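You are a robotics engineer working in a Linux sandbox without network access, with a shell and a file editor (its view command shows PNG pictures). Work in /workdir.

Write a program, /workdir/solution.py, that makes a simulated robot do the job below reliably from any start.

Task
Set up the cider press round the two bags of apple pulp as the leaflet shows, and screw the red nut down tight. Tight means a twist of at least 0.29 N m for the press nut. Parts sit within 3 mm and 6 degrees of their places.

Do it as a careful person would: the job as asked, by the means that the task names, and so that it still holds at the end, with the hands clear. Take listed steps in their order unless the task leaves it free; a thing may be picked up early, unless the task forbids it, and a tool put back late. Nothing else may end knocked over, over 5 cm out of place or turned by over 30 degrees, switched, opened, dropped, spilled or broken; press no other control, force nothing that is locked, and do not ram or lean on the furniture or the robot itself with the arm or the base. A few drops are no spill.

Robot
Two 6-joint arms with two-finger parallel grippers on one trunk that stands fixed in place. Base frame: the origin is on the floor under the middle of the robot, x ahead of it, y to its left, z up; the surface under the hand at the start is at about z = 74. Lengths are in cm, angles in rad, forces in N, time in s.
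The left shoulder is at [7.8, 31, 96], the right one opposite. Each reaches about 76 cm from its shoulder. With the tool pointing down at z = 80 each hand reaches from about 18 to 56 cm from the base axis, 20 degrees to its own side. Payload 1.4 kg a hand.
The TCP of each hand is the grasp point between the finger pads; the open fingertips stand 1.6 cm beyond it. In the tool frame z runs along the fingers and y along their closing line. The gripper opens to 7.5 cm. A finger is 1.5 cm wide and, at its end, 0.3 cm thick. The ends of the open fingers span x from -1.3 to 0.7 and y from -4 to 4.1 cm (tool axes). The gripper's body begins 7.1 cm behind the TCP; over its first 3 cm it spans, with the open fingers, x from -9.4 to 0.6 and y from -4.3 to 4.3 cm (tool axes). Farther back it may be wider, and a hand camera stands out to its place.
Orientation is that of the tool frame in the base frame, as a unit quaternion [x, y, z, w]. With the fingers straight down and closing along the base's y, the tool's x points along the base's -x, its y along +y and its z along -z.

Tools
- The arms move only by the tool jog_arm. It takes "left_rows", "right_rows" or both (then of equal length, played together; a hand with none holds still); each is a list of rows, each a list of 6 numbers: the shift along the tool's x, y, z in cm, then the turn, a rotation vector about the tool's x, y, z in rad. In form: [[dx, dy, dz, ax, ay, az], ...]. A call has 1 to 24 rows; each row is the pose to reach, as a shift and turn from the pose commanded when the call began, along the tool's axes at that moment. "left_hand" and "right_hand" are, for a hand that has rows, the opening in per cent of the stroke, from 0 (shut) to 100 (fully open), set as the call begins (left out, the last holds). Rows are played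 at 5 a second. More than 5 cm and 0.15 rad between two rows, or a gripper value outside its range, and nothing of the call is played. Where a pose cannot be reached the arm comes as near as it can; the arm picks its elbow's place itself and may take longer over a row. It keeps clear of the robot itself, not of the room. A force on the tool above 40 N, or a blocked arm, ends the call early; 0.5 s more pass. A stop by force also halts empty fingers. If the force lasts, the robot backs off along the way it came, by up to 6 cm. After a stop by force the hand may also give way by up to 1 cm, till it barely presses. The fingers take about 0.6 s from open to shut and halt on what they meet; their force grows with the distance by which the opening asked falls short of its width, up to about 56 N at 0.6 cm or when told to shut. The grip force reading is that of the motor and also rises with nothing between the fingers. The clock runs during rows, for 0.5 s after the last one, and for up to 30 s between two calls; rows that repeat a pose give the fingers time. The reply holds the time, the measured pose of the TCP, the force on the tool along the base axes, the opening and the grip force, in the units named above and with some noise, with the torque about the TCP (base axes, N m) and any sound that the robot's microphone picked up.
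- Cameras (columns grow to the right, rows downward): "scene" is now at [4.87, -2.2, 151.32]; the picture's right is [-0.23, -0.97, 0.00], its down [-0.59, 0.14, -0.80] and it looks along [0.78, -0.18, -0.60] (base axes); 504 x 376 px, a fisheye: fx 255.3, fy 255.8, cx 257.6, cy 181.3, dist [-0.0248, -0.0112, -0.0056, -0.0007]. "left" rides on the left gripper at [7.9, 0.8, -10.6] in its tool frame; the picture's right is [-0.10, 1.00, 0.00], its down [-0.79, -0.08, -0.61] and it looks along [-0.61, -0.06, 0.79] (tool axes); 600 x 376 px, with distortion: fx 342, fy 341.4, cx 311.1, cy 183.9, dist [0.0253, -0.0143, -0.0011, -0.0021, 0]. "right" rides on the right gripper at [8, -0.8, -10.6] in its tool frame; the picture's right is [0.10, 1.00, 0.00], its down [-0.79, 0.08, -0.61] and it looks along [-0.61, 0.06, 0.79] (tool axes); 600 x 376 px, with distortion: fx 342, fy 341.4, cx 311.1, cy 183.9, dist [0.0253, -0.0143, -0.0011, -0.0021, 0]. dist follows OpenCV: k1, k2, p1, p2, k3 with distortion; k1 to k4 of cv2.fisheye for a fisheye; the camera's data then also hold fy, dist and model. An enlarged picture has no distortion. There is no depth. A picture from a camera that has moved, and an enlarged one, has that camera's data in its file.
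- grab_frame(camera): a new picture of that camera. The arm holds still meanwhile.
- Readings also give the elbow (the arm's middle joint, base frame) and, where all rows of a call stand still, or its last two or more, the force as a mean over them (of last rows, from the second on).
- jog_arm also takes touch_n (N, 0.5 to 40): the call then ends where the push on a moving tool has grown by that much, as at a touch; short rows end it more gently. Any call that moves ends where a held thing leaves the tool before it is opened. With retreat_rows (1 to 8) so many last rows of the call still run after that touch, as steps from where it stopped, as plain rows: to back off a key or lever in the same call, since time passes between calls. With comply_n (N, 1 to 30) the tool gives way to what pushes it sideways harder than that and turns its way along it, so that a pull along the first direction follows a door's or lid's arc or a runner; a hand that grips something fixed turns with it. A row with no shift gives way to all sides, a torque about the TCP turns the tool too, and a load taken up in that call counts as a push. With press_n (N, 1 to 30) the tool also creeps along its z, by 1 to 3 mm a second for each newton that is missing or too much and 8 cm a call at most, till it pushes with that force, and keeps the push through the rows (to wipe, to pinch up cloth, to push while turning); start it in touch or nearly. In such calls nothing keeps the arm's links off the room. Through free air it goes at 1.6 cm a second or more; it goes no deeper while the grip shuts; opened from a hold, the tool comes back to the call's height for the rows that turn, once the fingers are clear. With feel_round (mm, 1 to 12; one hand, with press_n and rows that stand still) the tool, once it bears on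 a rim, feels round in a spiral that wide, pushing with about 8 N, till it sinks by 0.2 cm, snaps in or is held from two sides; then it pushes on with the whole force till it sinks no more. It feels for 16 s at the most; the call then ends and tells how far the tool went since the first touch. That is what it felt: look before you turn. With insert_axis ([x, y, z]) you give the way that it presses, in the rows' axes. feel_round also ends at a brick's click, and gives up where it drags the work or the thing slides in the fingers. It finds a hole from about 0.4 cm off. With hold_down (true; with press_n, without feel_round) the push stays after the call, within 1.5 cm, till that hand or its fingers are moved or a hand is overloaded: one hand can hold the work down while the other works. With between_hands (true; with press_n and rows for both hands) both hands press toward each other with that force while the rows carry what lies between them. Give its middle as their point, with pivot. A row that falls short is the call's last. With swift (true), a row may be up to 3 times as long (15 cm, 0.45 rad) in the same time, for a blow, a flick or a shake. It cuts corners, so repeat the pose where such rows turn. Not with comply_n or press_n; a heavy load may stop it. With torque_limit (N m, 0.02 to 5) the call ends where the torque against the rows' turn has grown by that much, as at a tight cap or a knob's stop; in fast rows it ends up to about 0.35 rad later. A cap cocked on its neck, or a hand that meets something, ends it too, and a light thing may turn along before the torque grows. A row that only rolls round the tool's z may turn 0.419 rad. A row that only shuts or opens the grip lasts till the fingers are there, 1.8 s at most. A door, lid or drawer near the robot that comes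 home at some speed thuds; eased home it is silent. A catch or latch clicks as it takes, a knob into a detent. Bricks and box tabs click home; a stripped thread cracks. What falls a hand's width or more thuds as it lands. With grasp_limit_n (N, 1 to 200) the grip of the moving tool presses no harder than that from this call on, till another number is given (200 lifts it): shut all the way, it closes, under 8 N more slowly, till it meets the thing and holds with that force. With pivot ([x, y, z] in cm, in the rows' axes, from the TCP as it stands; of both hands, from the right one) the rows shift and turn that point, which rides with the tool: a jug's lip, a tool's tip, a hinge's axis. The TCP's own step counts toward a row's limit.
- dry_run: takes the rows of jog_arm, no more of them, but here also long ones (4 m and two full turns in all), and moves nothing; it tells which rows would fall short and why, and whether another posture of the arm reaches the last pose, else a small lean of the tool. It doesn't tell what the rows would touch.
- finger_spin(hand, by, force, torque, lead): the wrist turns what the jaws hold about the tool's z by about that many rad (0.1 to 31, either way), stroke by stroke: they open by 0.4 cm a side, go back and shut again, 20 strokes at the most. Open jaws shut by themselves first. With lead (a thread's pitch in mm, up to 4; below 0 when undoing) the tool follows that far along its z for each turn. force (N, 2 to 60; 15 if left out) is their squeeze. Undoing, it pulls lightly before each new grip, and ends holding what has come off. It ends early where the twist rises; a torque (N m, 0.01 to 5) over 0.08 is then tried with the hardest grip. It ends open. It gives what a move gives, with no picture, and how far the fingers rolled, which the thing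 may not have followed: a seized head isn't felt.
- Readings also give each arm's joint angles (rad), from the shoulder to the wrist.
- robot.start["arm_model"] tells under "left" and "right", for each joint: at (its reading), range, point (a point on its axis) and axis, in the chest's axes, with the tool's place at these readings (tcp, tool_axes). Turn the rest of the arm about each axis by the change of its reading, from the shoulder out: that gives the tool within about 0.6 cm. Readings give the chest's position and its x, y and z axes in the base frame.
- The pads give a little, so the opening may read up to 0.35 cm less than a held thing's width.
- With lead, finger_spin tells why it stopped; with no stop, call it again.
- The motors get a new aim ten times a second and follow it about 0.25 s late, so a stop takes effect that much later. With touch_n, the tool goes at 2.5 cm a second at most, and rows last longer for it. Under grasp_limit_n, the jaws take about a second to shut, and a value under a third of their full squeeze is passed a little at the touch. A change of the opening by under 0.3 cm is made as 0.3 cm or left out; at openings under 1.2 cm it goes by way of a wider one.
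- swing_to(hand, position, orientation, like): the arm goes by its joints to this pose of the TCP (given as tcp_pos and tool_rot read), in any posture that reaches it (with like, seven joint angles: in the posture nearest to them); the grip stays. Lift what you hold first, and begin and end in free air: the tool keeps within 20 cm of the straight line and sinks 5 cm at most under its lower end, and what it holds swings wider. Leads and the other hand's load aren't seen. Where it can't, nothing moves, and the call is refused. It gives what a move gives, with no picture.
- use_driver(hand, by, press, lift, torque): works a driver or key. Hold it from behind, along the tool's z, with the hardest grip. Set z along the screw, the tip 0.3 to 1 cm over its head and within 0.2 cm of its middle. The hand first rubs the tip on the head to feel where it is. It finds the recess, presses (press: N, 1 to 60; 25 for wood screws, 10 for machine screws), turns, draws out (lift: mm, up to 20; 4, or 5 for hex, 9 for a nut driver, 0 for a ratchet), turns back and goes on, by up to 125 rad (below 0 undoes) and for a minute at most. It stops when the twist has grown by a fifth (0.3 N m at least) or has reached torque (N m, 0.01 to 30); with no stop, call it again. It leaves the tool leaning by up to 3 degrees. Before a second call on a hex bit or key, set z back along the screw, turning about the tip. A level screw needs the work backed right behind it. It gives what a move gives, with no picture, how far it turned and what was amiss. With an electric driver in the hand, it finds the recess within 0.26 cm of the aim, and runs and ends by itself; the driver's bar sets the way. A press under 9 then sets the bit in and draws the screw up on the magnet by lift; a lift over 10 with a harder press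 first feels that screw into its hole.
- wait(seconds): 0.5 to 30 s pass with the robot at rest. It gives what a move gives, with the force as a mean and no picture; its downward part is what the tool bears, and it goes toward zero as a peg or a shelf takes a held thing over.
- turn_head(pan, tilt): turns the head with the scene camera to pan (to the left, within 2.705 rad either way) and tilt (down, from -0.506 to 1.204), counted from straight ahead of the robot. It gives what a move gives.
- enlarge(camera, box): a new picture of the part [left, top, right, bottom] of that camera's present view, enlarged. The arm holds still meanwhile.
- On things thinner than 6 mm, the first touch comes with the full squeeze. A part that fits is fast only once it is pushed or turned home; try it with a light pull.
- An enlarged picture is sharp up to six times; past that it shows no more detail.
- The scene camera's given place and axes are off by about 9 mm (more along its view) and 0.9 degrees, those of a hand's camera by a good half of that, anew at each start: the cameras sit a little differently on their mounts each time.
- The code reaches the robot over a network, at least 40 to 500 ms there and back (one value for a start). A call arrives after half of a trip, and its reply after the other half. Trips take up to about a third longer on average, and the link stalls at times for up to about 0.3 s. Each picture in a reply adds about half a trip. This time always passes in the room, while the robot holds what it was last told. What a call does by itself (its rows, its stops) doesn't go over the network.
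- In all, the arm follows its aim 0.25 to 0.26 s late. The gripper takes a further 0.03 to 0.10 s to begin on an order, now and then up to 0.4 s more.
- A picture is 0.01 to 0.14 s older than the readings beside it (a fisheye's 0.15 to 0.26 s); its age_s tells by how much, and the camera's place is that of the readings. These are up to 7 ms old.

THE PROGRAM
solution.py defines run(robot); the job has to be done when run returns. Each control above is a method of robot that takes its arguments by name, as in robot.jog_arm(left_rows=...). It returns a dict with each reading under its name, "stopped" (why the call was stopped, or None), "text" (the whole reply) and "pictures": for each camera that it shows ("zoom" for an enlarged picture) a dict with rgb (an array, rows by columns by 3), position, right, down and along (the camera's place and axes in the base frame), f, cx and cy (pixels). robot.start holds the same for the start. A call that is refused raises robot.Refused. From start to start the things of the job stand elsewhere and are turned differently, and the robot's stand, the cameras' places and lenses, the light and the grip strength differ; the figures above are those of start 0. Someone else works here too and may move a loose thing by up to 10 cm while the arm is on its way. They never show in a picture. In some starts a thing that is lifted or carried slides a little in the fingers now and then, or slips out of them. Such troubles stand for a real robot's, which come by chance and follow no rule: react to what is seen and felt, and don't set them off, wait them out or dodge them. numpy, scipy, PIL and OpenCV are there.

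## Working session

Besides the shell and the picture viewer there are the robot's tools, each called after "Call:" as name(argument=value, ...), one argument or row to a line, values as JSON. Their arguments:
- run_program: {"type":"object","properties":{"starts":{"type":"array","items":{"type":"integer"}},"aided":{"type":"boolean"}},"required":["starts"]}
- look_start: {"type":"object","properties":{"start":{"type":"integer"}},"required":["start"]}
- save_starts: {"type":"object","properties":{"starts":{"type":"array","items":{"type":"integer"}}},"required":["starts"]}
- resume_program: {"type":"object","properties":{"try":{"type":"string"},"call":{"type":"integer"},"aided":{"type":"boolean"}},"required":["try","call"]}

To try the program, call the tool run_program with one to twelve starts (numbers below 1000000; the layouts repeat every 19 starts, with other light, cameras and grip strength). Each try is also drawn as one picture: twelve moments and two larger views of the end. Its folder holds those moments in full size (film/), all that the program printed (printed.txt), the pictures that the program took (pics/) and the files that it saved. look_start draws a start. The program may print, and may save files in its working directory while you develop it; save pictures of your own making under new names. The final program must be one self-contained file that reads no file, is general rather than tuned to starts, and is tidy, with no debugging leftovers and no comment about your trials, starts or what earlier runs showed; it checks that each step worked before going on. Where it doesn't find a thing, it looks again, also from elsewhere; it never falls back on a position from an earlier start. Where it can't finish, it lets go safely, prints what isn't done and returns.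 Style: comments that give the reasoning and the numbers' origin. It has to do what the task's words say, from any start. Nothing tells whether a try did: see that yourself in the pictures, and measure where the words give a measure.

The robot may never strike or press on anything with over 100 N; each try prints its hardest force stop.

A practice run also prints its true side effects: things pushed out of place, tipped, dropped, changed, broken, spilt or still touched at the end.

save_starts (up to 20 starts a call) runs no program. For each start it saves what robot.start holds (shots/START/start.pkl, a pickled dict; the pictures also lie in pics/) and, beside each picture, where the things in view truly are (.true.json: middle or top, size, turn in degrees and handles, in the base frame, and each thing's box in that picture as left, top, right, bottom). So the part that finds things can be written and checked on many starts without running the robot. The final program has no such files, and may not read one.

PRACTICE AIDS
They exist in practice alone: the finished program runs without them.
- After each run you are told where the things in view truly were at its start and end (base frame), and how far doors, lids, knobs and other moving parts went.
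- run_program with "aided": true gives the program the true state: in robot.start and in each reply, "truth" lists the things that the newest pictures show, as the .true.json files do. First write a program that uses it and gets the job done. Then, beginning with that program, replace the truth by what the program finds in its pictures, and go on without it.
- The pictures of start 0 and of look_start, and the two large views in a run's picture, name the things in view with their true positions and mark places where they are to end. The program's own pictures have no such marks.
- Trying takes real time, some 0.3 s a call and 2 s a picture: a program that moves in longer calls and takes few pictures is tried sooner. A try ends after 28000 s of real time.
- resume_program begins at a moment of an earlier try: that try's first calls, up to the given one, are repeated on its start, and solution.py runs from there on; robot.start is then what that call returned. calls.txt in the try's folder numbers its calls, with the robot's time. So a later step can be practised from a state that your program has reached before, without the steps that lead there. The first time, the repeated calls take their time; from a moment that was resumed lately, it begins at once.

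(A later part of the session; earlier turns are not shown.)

```bash
cd /workdir && cat src/c_parts.py src/d_survey.py
```

```text
# --------------------------------------------------------------------------
# The parts of the press. Their sizes are fitted to enlarged pictures of them;
# each part's origin is the middle of its box, with z up as it sits in the press.
# --------------------------------------------------------------------------

TABLE = 74.0            # the table's top
TRAY = TABLE + 0.4      # the floor of the trays
PAN_FLOOR = 3.3         # heights in the pan's frame: origin on the table under the spindle,
SLOT_TOP = 4.82         # y towards the tab
SPINDLE_TOP = 19.7
THREAD_START = 18.95     # where the nut's underside comes to rest before it is turned
SLOT_RING = 7.12        # the middle of the slots, from the spindle


def pan_shape():
    s = Shape(0.4)
    s.cylinder(11.2, 0, PAN_FLOOR - 0.02, rims=()).cylinder(11.23, PAN_FLOOR, 5.09, bore=10.89, rims=())
    s.arc(11.23, 5.09, 1)
    s.arc(10.89, 5.09, 1, -1)
    s.shade = 1
    for k in range(10):
        frame = flat(yaw=rad(36 * k))
        for y in (SLOT_RING - 0.8, SLOT_RING + 0.8):
            s.box((-1.7, y - 0.13, PAN_FLOOR), (1.7, y + 0.13, SLOT_TOP), frame=frame, edges=None)
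            for side in (-1, 1):    # blur makes a bright wall look a little thicker than it is
                s.line((-1.7, y + side * 0.17, SLOT_TOP), (1.7, y + side * 0.17, SLOT_TOP),
                       EZ, side * EY, frame=frame)
        s.box((-0.35, 6.83, PAN_FLOOR), (0.35, 8.16, SLOT_TOP), frame=flat(yaw=rad(36 * k + 18)), edges="top")
    s.shade = 0
    s.cylinder(0.7, PAN_FLOOR, SPINDLE_TOP - 0.4, rims=(-1,))
    s.cylinder(0.56, SPINDLE_TOP - 0.4, SPINDLE_TOP, rims=(1,))
    s.box((-2.22, 11.1, 4.5), (2.22, 13.05, 4.9), edges="top")
    s.cylinder(0.65, 11.2, 13.0, frame=pose(rot(np.pi / 2 * EX), (0, 0, 3.94)), rims=(1,))
    return s.finish(21)


def bag_shape():
    """A round cushion, cut flat 1 cm from its axis and domed above and below."""
    rings = []
    for z, r, chord in ((0, 4.2, 2.2), (0.45, 5.62, 1.12), (1.45, 5.82, 1.0),
                        (5.0, 5.85, 0.98), (6.2, 5.7, 1.13), (6.5, 4.2, 2.2)):
        a = np.linspace(np.arcsin(chord / r), np.pi - np.arcsin(chord / r), 13)
        rings.append(np.c_[0.985 * r * np.cos(a), r * np.sin(a) - 3.4, np.full(13, z - 3.25)])
    return Shape(0.4).loft(rings[1:-1]).hull(rings).finish(7.5)


def hoop_shape():
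    s = Shape(0.4)
    s.cylinder(8.45, 0.6, 0.9, bore=6.89, rims=(1,)).cylinder(8.45, -0.9, 0.9, bore=8.1, rims=())
    s.arc(8.45, -0.9, -1)
    return s.finish(8.6)


def board_shape():
    s = Shape().half_disc(6.26, 0.9, -0.75, 0.75, frame=shift(y=-3.55))
    return s.box((-0.81, -1.7, 0.75), (0.81, 1.72, 2.55), 0.08).finish(7)


def nut_shape():
    s = Shape(0.2).cylinder(1.66, -1.38, 1.38, bore=0.755)
    for side in (-1, 1):
        s.cylinder(0.545, 1.6, 4.95, radius=0.2, frame=pose(rot(side * np.pi / 2 * EY), 0.52 * EZ), rims=(1,))
    return s.finish(5.2)


def box_shape(size, radius=0.0, bore=None):
    half = np.array(size) / 2
    return Shape().box(-half, half, radius, bore).finish(np.linalg.norm(half))


def surface_points(shape, spacing=0.45):
    """Points on a shape's edges, about evenly spread: they stand for it in clearance tests."""
    E = shape.edges
    points = E[:, :3] + unit(E[:, 6:9] + E[:, 9:12]) * E[:, 12:13]
    return points[np.unique(np.rint(points / spacing), axis=0, return_index=True)[1]]


PAD = np.array([-0.3, 0.0, 0.9])    # the middle of the finger pads, in the tool's frame


def pinches(width, axis, sites, frames=(np.eye(4),)):
    """Grips that close along an axis of the part: the tool's pose on it, the width, and a cost.

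    sites: where the pads' middle may lie, each with its cost. The fingers may come from all round.
    """
    grips = []
    for frame, (*site, cost), y, angle in itertools.product(frames, sites, (axis, -axis), rad(np.arange(0, 360, 12))):
        z = rot(angle * axis) @ -(EZ if abs(axis[2]) < 0.5 else EX)
        grips.append((frame @ pose(np.c_[np.cross(y, z), y, z], site) @ shift(*-PAD), width, cost))
    return grips


def ring(step):
    return [turned(about_z=angle) for angle in np.arange(0, 360, step)]


class Kind:
    """What is known of one sort of part.

    colour: which of a view's colour masks its pixels pass.
    rests: the ways it can lie, the usual one first, each with the angle after which it looks the same again.
    alike: the turns that leave it as it is.
    squeeze: the grip force for it, N.
    hollow: whether one looks through it at its middle.
    sunk: the level up to which a holder may hide it while it stands.
    """

    def __init__(self, name, count, shape, colour, rests, alike=(np.eye(4),), grips=(),
                 squeeze=200, hollow=False, sunk=None):
        self.name, self.count, self.shape, self.colour = name, count, shape, colour
        self.rests = [(shift(z=height) @ turned(*turn), period) for turn, height, period in rests]
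        self.alike, self.squeeze, self.hollow, self.sunk = np.array(alike), squeeze, hollow, sunk
        self.points = surface_points(shape)
        if grips:
            self.grips, self.widths, self.costs = map(np.array, zip(*grips))


UPRIGHT, ON_FRONT, ON_SIDE, UPSIDE_DOWN = (0, 0, 0), (90, 0, 0), (0, 90, 0), (180, 0, 0)
BOX_TURNS = [np.eye(4), turned(180, 0, 0), turned(0, 180, 0), turned(0, 0, 180)]
BOTH_ENDS = [np.eye(4), turned(0, 0, 180)]

PAN = Kind("pan", 1, pan_shape(), "red", [], hollow=True,
           grips=[grip for grip in pinches(0.34, EY, [(0, 11.06, 4.75, 0)], ring(9)) if grip[0][2, 2] < -0.7])
BAG = Kind("bag", 2, bag_shape(), "pale", [(UPRIGHT, 3.25, 360), (ON_FRONT, 2.4, 180)],
           [np.eye(4), turned(0, 180, 0)], squeeze=20,
           grips=[grip for x, width in ((0, 4.85), (1.2, 4.8), (2.2, 4.6), (3.0, 4.3))
                  for grip in pinches(width, EY, [(x, width / 2 - 2.4, 0.9, 0.5 * x)], [np.eye(4), turned(0, 180, 0)])
                  + pinches(width, EY, [(-x, width / 2 - 2.4, 0.9, 0.5 * x)], [np.eye(4), turned(0, 180, 0)])])
STAVE = Kind("stave", 10, box_shape((3.45, 1.2, 9.0), 0.15), "wood",
             [(UPRIGHT, 4.5, 180), (ON_FRONT, 0.6, 180), (ON_SIDE, 1.725, 180)], BOX_TURNS,
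             pinches(1.2, EY, [(0, 0, 3.2, 0), (-0.8, 0, 3.6, 0.5), (0.8, 0, 3.6, 0.5)], BOX_TURNS[:2])
             + pinches(3.45, EX, [(0, 0, 3.4, 1.0), (0, 0, 3.9, 1.5), (0, 0.35, 2.8, 2), (0, -0.35, 2.8, 2)],
                       BOX_TURNS[:2]),
             sunk=TRAY + 1.4)
HOOP = Kind("hoop", 1, hoop_shape(), "grey", [(UPRIGHT, 0.9, 1)], ring(20),
            pinches(1.56, EY, [(0, 7.67, 0.6, 0)], ring(20)), hollow=True)
BOARD = Kind("half board", 2, board_shape(), "pale", [(UPRIGHT, 0.75, 360)],
             grips=pinches(1.62, EX, [(0, 0, 1.85, 0), (0, -0.9, 1.85, 0.4), (0, 0.9, 1.85, 0.6),
                                      (0, 0, 2.2, 1.0), (0, -0.8, 2.2, 1.2)])
             + pinches(3.42, EY, [(0, 0, 1.85, 0.8)]))
BLOCK = Kind("block", 2, box_shape((2.4, 8.57, 3.0), 0.08), "wood",
             [(UPRIGHT, 1.5, 180), (ON_SIDE, 1.2, 180)], BOX_TURNS,
             pinches(2.4, EX, [(0, y, z, 0.2 * y + z - 0.4) for y in (0, 2, 3.3) for z in (0.4, 1.1)], BOX_TURNS)
             + pinches(3.0, EZ, [(0, y, 0, 1.0) for y in (-3, 0, 3)]))
CROSS = Kind("drilled block", 1, box_shape((10.4, 4.04, 2.15), bore=0.785), "pale",
             [(UPRIGHT, 1.075, 180), (ON_FRONT, 2.02, 180)], BOX_TURNS,
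             pinches(4.04, EY, [(x, 0, 0.15, 0.3 * x) for x in (0, 2.2, 4.0)], BOX_TURNS)
             + pinches(2.15, EZ, [(x, 0, 0, 1.0) for x in (-3, 3)]), hollow=True)
WASHER = Kind("washer", 1, Shape(0.2).cylinder(1.98, -0.465, 0.465, bore=0.78).finish(2.1), "grey",
              [(UPRIGHT, 0.465, 1)], ring(20), pinches(3.96, EY, [(0, 0, 0.45, 0), (0, 0, 0.6, 0.5)], ring(20)[:9]),
              hollow=True)
NUT = Kind("nut", 1, nut_shape(), "red", [(UPRIGHT, 1.38, 180)], BOTH_ENDS,
           [(turned(about_z=skew) @ T, width, abs(skew) / 30) for skew in (0, -15, 15, -28, 28)
            for T, width, _ in pinches(3.32, EY, [(0, 0, 0.2, 0)])], hollow=True)
KINDS = (HOOP, BAG, BOARD, CROSS, BLOCK, STAVE, NUT, WASHER)


class Place:
    """Where a part is to go, in the frame of `base`.

    way_in: offsets in the place's own axes, by which the part comes to stand just over its seat.
    guided: whether a slot or the spindle leads it from there on.
    drop: how far over its seat it may be let go.
    graze: by how much the fingers may come closer to the press than is usual.
    turns: the turns of the part that will do.
    """

    def __init__(self, kind, T, way_in, base=None, guided=False, drop=0.0, graze=0.0, turns=None):
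        self.kind, self.T, self.way_in, self.base = kind, T, way_in, base
        self.guided, self.drop, self.graze = guided, drop, graze
        self.turns = kind.alike if turns is None else np.array(turns)
        self.thing = None

    @property
    def world(self):
        return self.T if self.base is None else self.base.world @ self.T

    def error(self, thing):
        """How far (cm) and by what angle a thing is off this place."""
        offset = inv(self.world) @ thing.world
        angle = tilt_of(offset) if len(self.turns) > 4 else gap(self.turns, offset)[1].min()
        return np.linalg.norm(offset[:3, 3]), angle


def leaflet_steps(pan):
    """The leaflet's steps 2 to 10, each a list of places; step 1 is the pan itself.

    Each part stands on the one before it, so the heights add up from the pan's floor.
    """
    bags, boards, blocks, cross, washer = PAN_FLOOR + np.cumsum([0, 6.45, 1.5, 3.0, 2.15])

    def places(kind, angles, x, y, z, *way_in, **options):
        return [Place(kind, turned(about_z=angle) @ shift(x, y, z), way_in, pan, **options) for angle in angles]

    def on_spindle(kind, foot, **options):
        rise = SPINDLE_TOP - foot
        return places(kind, [0], 0, 0, foot + kind.rests[0][0][2, 3], (0, 0, rise + 1.5), (0, 0, rise + 0.4),
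                      guided=True, **options)

    def staves(first):
        rise = SLOT_TOP - PAN_FLOOR
        return places(STAVE, first + 36 * np.arange(5), 0, SLOT_RING, PAN_FLOOR + 4.5,
                      (0, 2.0, rise + 1.8), (0, 0, rise + 0.45), guided=True)

    return [places(BAG, (0, 180), 0, 3.4, bags + 3.25, (0, 1.5, 3.8), (0, 0, 2.3)),
            staves(0), staves(180),
            # The inner finger would land on a stave, so the hoop is let go once its skirt has hold of them.
            places(HOOP, [0], 0, 0, PAN_FLOOR + 8.4, (0, 0, 10.8), (0, 0, 2.1), guided=True, drop=0.9),
            # Behind the spindle, a board can only be reached with the spindle between the fingers.
            places(BOARD, (0, 180), 0, 3.52, boards + 0.75, (0, 1.5, 4.4), (0, 0, 3.3), drop=0.3, graze=0.3),
            places(BLOCK, (0, 180), 2.8, 0, blocks + 1.5, (0.7, 0, 3.4), (0, 0, 2.2)),
            on_spindle(CROSS, cross), on_spindle(WASHER, washer),
            on_spindle(NUT, THREAD_START, turns=ring(20))]


# --------------------------------------------------------------------------
# Finding the things on the table
# --------------------------------------------------------------------------

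def fisheye_box(picture, low, high):
    """The box in a fisheye picture whose enlargement shows these tangents of the viewing angles."""
    ab = np.dstack(np.meshgrid(*np.linspace(low, high, 5).T))
    r = np.maximum(np.linalg.norm(ab, axis=-1, keepdims=True), 1e-9)
    bent = np.arctan(r) * np.polyval(np.r_[picture["dist"][::-1], 1], np.arctan(r) ** 2)
    uv = ab * bent / r * [picture["f"], picture["fy"]] + [picture["cx"], picture["cy"]]
    box = [uv[:, 0, 0].max(), uv[0, :, 1].max(), uv[:, -1, 0].min(), uv[-1, :, 1].min()]
    return np.clip(np.rint(box), 0, picture["rgb"].shape[1::-1] * 2).astype(int).tolist()


def stitch(tiles, low, high, f=1120.0):
    """One picture from several enlargements; they share their axes, so each is only scaled and shifted."""
    size = tuple(np.rint(f * np.subtract(high, low)).astype(int))
    centre = -f * np.array(low)
    total = np.zeros(size[::-1] + (4,), np.float32)
    for tile in tiles:
        scale = f / tile["f"]
        M = np.c_[scale * np.eye(2), centre - scale * np.array([tile["cx"], tile["cy"]])]
        # Weights that fade towards each tile's border leave no seams.
        fade = np.outer(*(np.minimum(np.arange(n) + 1, n - np.arange(n)) for n in tile["rgb"].shape[:2]))
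        weight = cv2.warpAffine(fade.astype(np.float32), M, size)[..., None] + 1e-6
        rgb = cv2.warpAffine(tile["rgb"], M, size, flags=cv2.INTER_CUBIC, borderMode=cv2.BORDER_REPLICATE)
        total += weight * np.dstack([rgb, np.ones_like(weight)])
    rgb = np.rint(total[..., :3] / total[..., 3:]).astype(np.uint8)
    return dict(tiles[0], rgb=rgb, f=f, fy=f, cx=centre[0], cy=centre[1])


SURE = 0.65     # a quality that chance fits to clutter or to the leaflet's drawings don't reach
WORK_AREA = np.array([[16.0, -62.0], [86.0, 62.0]])     # as much of the table as the arms can reach


def scan(view, kind, rest, period, area, level, most):
    """Slides a part's outline over the table in every turn; returns the poses that fit best."""
    step, cells = 0.32, 44                      # patches of 14 cm: the part looks alike all over one
    patches = np.ceil((area[1] - area[0]) / (step * cells)).astype(int)
    offsets = (np.indices((cells, cells)).reshape(2, -1).T - (cells - 1) / 2) * step
    camera, colour = view.camera.world, view.colours[kind.colour]
    moved = (offsets @ camera[:2, :3]).astype(np.float32)
    # Turns lie so close that no point of the outline is more than about 0.3 cm off.
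    width = np.linalg.norm(apply(rest, kind.points)[:, :2], axis=1).max()
    yaws = np.arange(0, rad(period), max(0.6 / width, rad(7.2)))
    best, best_yaw = np.zeros((2,) + tuple(patches * cells))
    node = Node(np.eye(4), kind=kind)
    for i, j in np.ndindex(*patches):
        middle = area[0] + (np.array([i, j]) * cells + (cells - 1) / 2) * step
        tops = view.project(np.c_[middle + offsets, np.full(len(offsets), level + rest[2, 3])])
        likely = np.flatnonzero(view.inside(tops) & (colour[view.pixel(tops)] | kind.hollow))
        if not len(likely):
            continue
        scores = np.zeros((len(yaws), cells * cells))
        for yaw, score in zip(yaws, scores):
            node.T = flat(*middle, level, yaw) @ rest
            outline = Outline(view, node, [node], clip=False)
            order = np.random.default_rng(0).permutation(len(outline.index))[:80]
            points = apply(inv(camera), outline.points[order]).astype(np.float32)
            slack = np.float32(0.22 * view.f[0] / max(points[:, 2].mean(), 5))
            alive, excused = likely, crowded(outline, slack)[order]
            for first, last in ((0, 7), (7, 20), (20, 80)):     # most places are given up early
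                normals = outline.normals[order[first:last]].astype(np.float32)
                p = points[first:last] + moved[alive, None]
                uv = view.in_picture(p)
                near = 1 / (1 + (view.edge_distance(uv, normals) / slack) ** 2)
                if first:
                    near *= plain(view, uv, normals, slack, colour, excused[first:last])
                score[alive] += near.sum(1)
                alive = alive[score[alive] > 0.27 * last]
            score /= len(order)
        patch = np.s_[i * cells:(i + 1) * cells, j * cells:(j + 1) * cells]
        best[patch] = scores.max(0).reshape(cells, cells)
        best_yaw[patch] = yaws[scores.argmax(0)].reshape(cells, cells)
    peaks = np.argwhere((best == cv2.dilate(best, np.ones((5, 5)))) & (best > 0.25))
    peaks = peaks[np.argsort(-best[tuple(peaks.T)])][:most]
    return [flat(*(area[0] + peak * step), level, best_yaw[tuple(peak)]) @ rest for peak in peaks]


def crowded(outline, slack):
    """Which samples have another edge of their own part close inside them."""
    inner = outline.uv - 2.2 * slack * outline.normals
    offsets = outline.uv[None] - inner[:, None]
    beside = np.abs(dot(offsets, outline.normals[:, None])) < 1.5 * slack
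    alike = np.abs(outline.normals @ outline.normals.T) > 0.9
    return (beside & alike & (np.linalg.norm(offsets, axis=-1) < 3 * slack)).any(1)


def plain(view, uv, normals, slack, colour, excused):
    """Just inside a true outline lies the part's colour, and no second edge; in clutter, edges are everywhere."""
    inner = uv - 2.2 * slack * normals
    clear = np.clip(view.edge_distance(inner, normals) / (1.5 * slack), 0.85 * excused, 1)
    return (0.3 + 0.7 * colour[view.pixel(inner)]) * (0.2 + 0.8 * clear)


def quality(outline, claimed=None):
    """How well a part explains the picture, from 0 to 1; edges claimed by other parts don't count."""
    view, normals = outline.view, outline.normals
    colour = view.colours[outline.body.kind.colour]
    weights = outline.found() * plain(view, outline.uv, normals, 2.2, colour, crowded(outline, 2.2))
    if claimed is not None:
        weights *= claimed.ravel()[view.pixel(outline.uv)] == 0
    # Shares are taken in the best and the worst direction, so that long parallel edges alone don't pass.
    # The few extra samples in the divisor count against a part of which little shows.
    worst, best = np.sort(np.linalg.eigvals(np.linalg.solve(
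        normals.T @ normals + 3 * np.eye(2), normals.T @ (normals * weights[:, None]))).real)
    return 0.7 * worst + 0.3 * best


def claim(outline, claimed):
    for uv, normal in zip(*(a[outline.found()] for a in (outline.uv, outline.normals))):
        ends = np.rint(uv + np.outer([-2.5, 2.5], normal[::-1] * [1, -1])).astype(int)
        cv2.line(claimed, ends[0], ends[1], 1, 3)


def overlap(a, b):
    """How deep two parts reach into each other."""
    T = inv(a.world) @ b.world
    if np.linalg.norm(T[:3, 3]) > a.shape.reach + b.shape.reach:
        return 0.0
    # Points drawn in by a fifth also tell when two outlines coincide.
    return -min(one.shape.distance(apply(X, other.kind.points * scale)).min()
                for one, other, X in ((a, b, T), (b, a, inv(T)))
                for scale in ((1,) if other.kind.hollow else (1, 0.8, 0.3)))


def settle(view, node, others, prior):
    """Fits a part to a view, with the others in the way; returns its outline."""
    mean = node.T
    search([Outline(view, node, others + [node])], node, prior, tries=300)
    outline = Outline(view, node, others + [node])
    refine([outline], {node: prior}, {node: mean}, (2.0, 1.5, 1.0))
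    return outline


def best_turn(view, node, others, prior):
    """A narrow part looks much alike over a range of turns: tries several, and keeps the closest fit."""
    fits, start = [], node.T
    for turn in rad([0, -12, 12, -25, 25, -40, 40]):
        node.T = pose(rot(turn * EZ) @ start[:3, :3], start[:3, 3])
        outline = settle(view, node, others, prior)
        if len(outline.index):
            offset, weight = outline.match(1.0)
            fits.append((((weight > 0) / (1 + (offset / 0.7) ** 2) - 0.45).sum(), node.T))
    node.T = max(fits, key=lambda fit: fit[0])[1] if fits else start
    return Outline(view, node, others + [node])


class Finder:
    """Looks in a view for the parts that aren't among the known bodies; fallen: also lying or leaning ones."""

    def __init__(self, view, known, fallen):
        self.view, self.known, self.fallen = view, list(known), fallen
        self.claimed = np.zeros(view.size[::-1], np.uint8)
        for body in known:
            claim(Outline(view, body, known), self.claimed)
        self.trials = []
        for kind in KINDS:
            for rest, period in kind.rests[:None if fallen else 1] * (self.missing(kind) > 0):
                for T in scan(view, kind, rest, period, WORK_AREA, TRAY, 24 + 3 * self.missing(kind)):
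                    node = Node(T, kind=kind)
                    node.quality = quality(settle(view, node, known, self.prior(node)), self.claimed)
                    if kind is STAVE and 0.25 < node.quality < 0.7:
                        node.quality = quality(best_turn(view, node, known, self.prior(node)), self.claimed)
                    if node.quality > 0.2 and all(overlap(node, body) < 0.3 for body in known):
                        self.trials.append(node)

    def missing(self, kind):
        return kind.count - sum(body.kind is kind for body in self.known)

    def prior(self, node):
        lean = 8 if self.fallen else 0
        return spread((0.3, 0.3, 1.0 if self.fallen else 0.0), (lean, lean, 6), node.T)

    def accept(self, least, fence=None):
        """Takes the trials that are good enough, the best first, unless they lie behind the fence."""
        view, found = self.view, []
        trials = [node for node in self.trials
                  if fence is None or fence.shape.distance(node.T[None, :3, 3])[0] > 0]
        while trials and max(node.quality for node in trials) > least:
            best = max(trials, key=lambda node: node.quality)
            found.append(best)
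            self.known.append(best)
            claim(Outline(view, best, self.known), self.claimed)
            trials = [node for node in trials if self.missing(node.kind) and overlap(node, best) < 0.3]
            for node in trials:     # those near it are judged anew, as it may hide some of them
                if gap(node.T, best.T)[0] < 12:
                    outline = Outline(view, node, self.known + [node])
                    refine([outline], {node: self.prior(node)}, windows=(1.5, 1.0))
                    node.quality = quality(outline, self.claimed)
        self.trials = trials
        for node in found:
            if node.kind is STAVE:
                best_turn(view, node, [body for body in self.known if body is not node], self.prior(node))
            # It may stand on a tray or beside one, and so lie nearer or farther along the line of sight.
            sight = node.T[:3, :3].T @ unit(node.T[:3, 3] - view.camera.world[:3, 3])
            lean = 5 if self.fallen else 0.3
            node.doubt = np.c_[spread((0.15, 0.15, 0.05), (lean, lean, 4), node.T), 0.4 * np.r_[sight, 0, 0, 0]]
        return found


def face_pan(view, pan, others):
    """The ten slots look alike, so only the tab and the spout tell which way the pan faces."""
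    start, counts = pan.T, []
    for T in ring(36):
        pan.T = start @ T
        outline = Outline(view, pan, list(others) + [pan])
        counts.append((outline.found() & (np.abs(PAN.shape.edges[outline.index, 1]) > 11.4)).sum())
    counts[0] += 3      # a draw leaves it as it was
    pan.T = start @ ring(36)[np.argmax(counts)]


def find_pan(view, others=(), level_camera=False):
    """The pan, from the largest red patch; None if its outline doesn't fit there."""
    red = view.colours["red"].reshape(view.size[::-1]).astype(np.uint8)
    count, labels, stats, _ = cv2.connectedComponentsWithStats(cv2.morphologyEx(red, cv2.MORPH_CLOSE, np.ones((15, 15))))
    if count < 2:
        return None
    uv = np.argwhere(labels == 1 + stats[1:, cv2.CC_STAT_AREA].argmax())[::7, ::-1]
    ground = view.on_level(uv.astype(float), TABLE + 4.5)[:, :2]
    middle = (ground.min(0) + ground.max(0)) / 2
    poses = scan(view, PAN, np.eye(4), 36, middle + [[-7], [7]], TABLE, 1)
    if not poses:
        return None
    pan = Node(poses[0], kind=PAN)
    bodies = list(others) + [pan]
    # With the camera not yet levelled, the pan seems tilted, and nearer or farther than it is.
    sight = pan.T[:3, :3].T @ unit(pan.T[:3, 3] - view.camera.world[:3, 3])
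    loose = np.c_[spread((0.3, 0.3, 0), (1, 1, 3)), 1.5 * np.r_[sight, 0, 0, 0]]
    prior = loose if level_camera else spread((0.3, 0.3, 0), (0, 0, 3))
    fits = []
    for turn in rad([0, -12, 12]):
        pan.T = poses[0] @ flat(yaw=turn)
        for scale in (1, 0.3):
            search([Outline(view, pan, bodies)], pan, scale * prior)
        outline = Outline(view, pan, bodies)
        refine([outline], {pan: prior})
        fits.append((agreement([outline])[0], pan.T))
    pan.T = max(fits, key=lambda fit: fit[0])[1]
    face_pan(view, pan, others)
    outline = Outline(view, pan, bodies)
    refine([outline], {pan: prior})
    if agreement([outline])[0] < 0.55:
        return None
    if level_camera:
        eye = view.camera.T[:3, 3]
        upright = pose(rot(np.cross(pan.T[:3, 2], EZ)))
        C = shift(*eye) @ upright @ shift(*-eye)
        C = shift(z=TABLE - (C @ pan.T)[2, 3]) @ C
        view.camera.T, pan.T = C @ view.camera.T, C @ pan.T
    return pan


def find_fence(view, things):
    """The foot of what stands behind the work, the leaflet above all, as a row of posts.

    It is whatever isn't wood and hangs together with the picture's upper edge.
    """
    other = (~view.colours["wood"]).reshape(view.size[::-1]).astype(np.uint8)
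    other = cv2.morphologyEx(other, cv2.MORPH_CLOSE, np.ones((5, 5)))
    for thing in things:    # the parts and the tray round them are no part of it
        for uv in view.project(apply(thing.world, thing.kind.points[::5])):
            cv2.circle(other, np.rint(uv).astype(int), 45, 0, -1)
    labels = cv2.connectedComponents(cv2.morphologyEx(other, cv2.MORPH_OPEN, np.ones((13, 13))))[1]
    uv = np.argwhere(np.isin(labels, labels[0]) & (labels > 0))[::3, ::-1]
    feet, fence = view.on_level(uv.astype(float), TABLE), Shape()
    for y in np.arange(-75, 30, 3.0):
        x = feet[np.abs(feet[:, 1] - y) < 1.5, 0].min(initial=95)
        fence.box((x, y - 1.5, TABLE), (x + 12, y + 1.5, TABLE + 8), edges=None)
        fence.box((x + 1.5, y - 1.5, TABLE), (x + 12, y + 1.5, TABLE + 27), edges=None)    # it leans back
    return Node(np.eye(4), shape=fence.finish(200))


class Ground:
    """Where the table or a tray is bare, within an area that is known to be table."""

    CELL = 0.5

    def __init__(self, view, bodies, area):
        self.low = area[0]
        self.cells = np.dstack(np.meshgrid(*(np.arange(a, b, self.CELL) for a, b in area.T), indexing="ij"))
        wood = cv2.medianBlur(view.colours["table"].reshape(view.size[::-1]).astype(np.uint8), 7).ravel() > 0
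        # A tray's floor is plain; its rim and its holders show edges.
        smooth = cv2.dilate(view.ridge.astype(np.uint8), np.ones((7, 7))).ravel() == 0
        self.room = {}
        for level, mask in ((TRAY, smooth & ~view.colours["wood"]), (TABLE, wood)):
            points = np.dstack([self.cells, np.full(self.cells.shape[:2], level)]).reshape(-1, 3)
            uv = view.project(points)
            seen = view.inside(uv) & (view.first_hit(points - view.camera.world[:3, 3], bodies)[1] < 0)
            bare = (seen & mask[view.pixel(uv)]).reshape(self.cells.shape[:2])
            self.room[level] = cv2.distanceTransform(np.pad(bare, 1).astype(np.uint8), cv2.DIST_L2, 5) * self.CELL
        self.cluttered = self.cells[seen.reshape(bare.shape) & ~bare]

    def spots(self, kind):
        """The poses in which a part would stand on bare ground with 0.6 cm to spare."""
        rest, period = kind.rests[0]
        foot = apply(rest, kind.points)[:, :2]
        foot = np.r_[foot[ConvexHull(foot).vertices], foot[::5] * 0.6, foot[::9]]
        xy = self.cells[::3, ::3].reshape(-1, 2)
        found = []
        for (level, room), yaw in itertools.product(self.room.items(), rad(np.arange(0, period, 15))):
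            index = np.rint((xy[:, None] + foot @ rot(yaw * EZ)[:2, :2].T - self.low) / self.CELL).astype(int) + 1
            index = index.clip(0, np.array(room.shape) - 1)
            fits = xy[room[index[..., 0], index[..., 1]].min(1) > 0.6 + self.CELL / 2]
            found.append(pose(rot(yaw * EZ), np.c_[fits, np.full(len(fits), level)]) @ rest)
        return np.concatenate(found)
```

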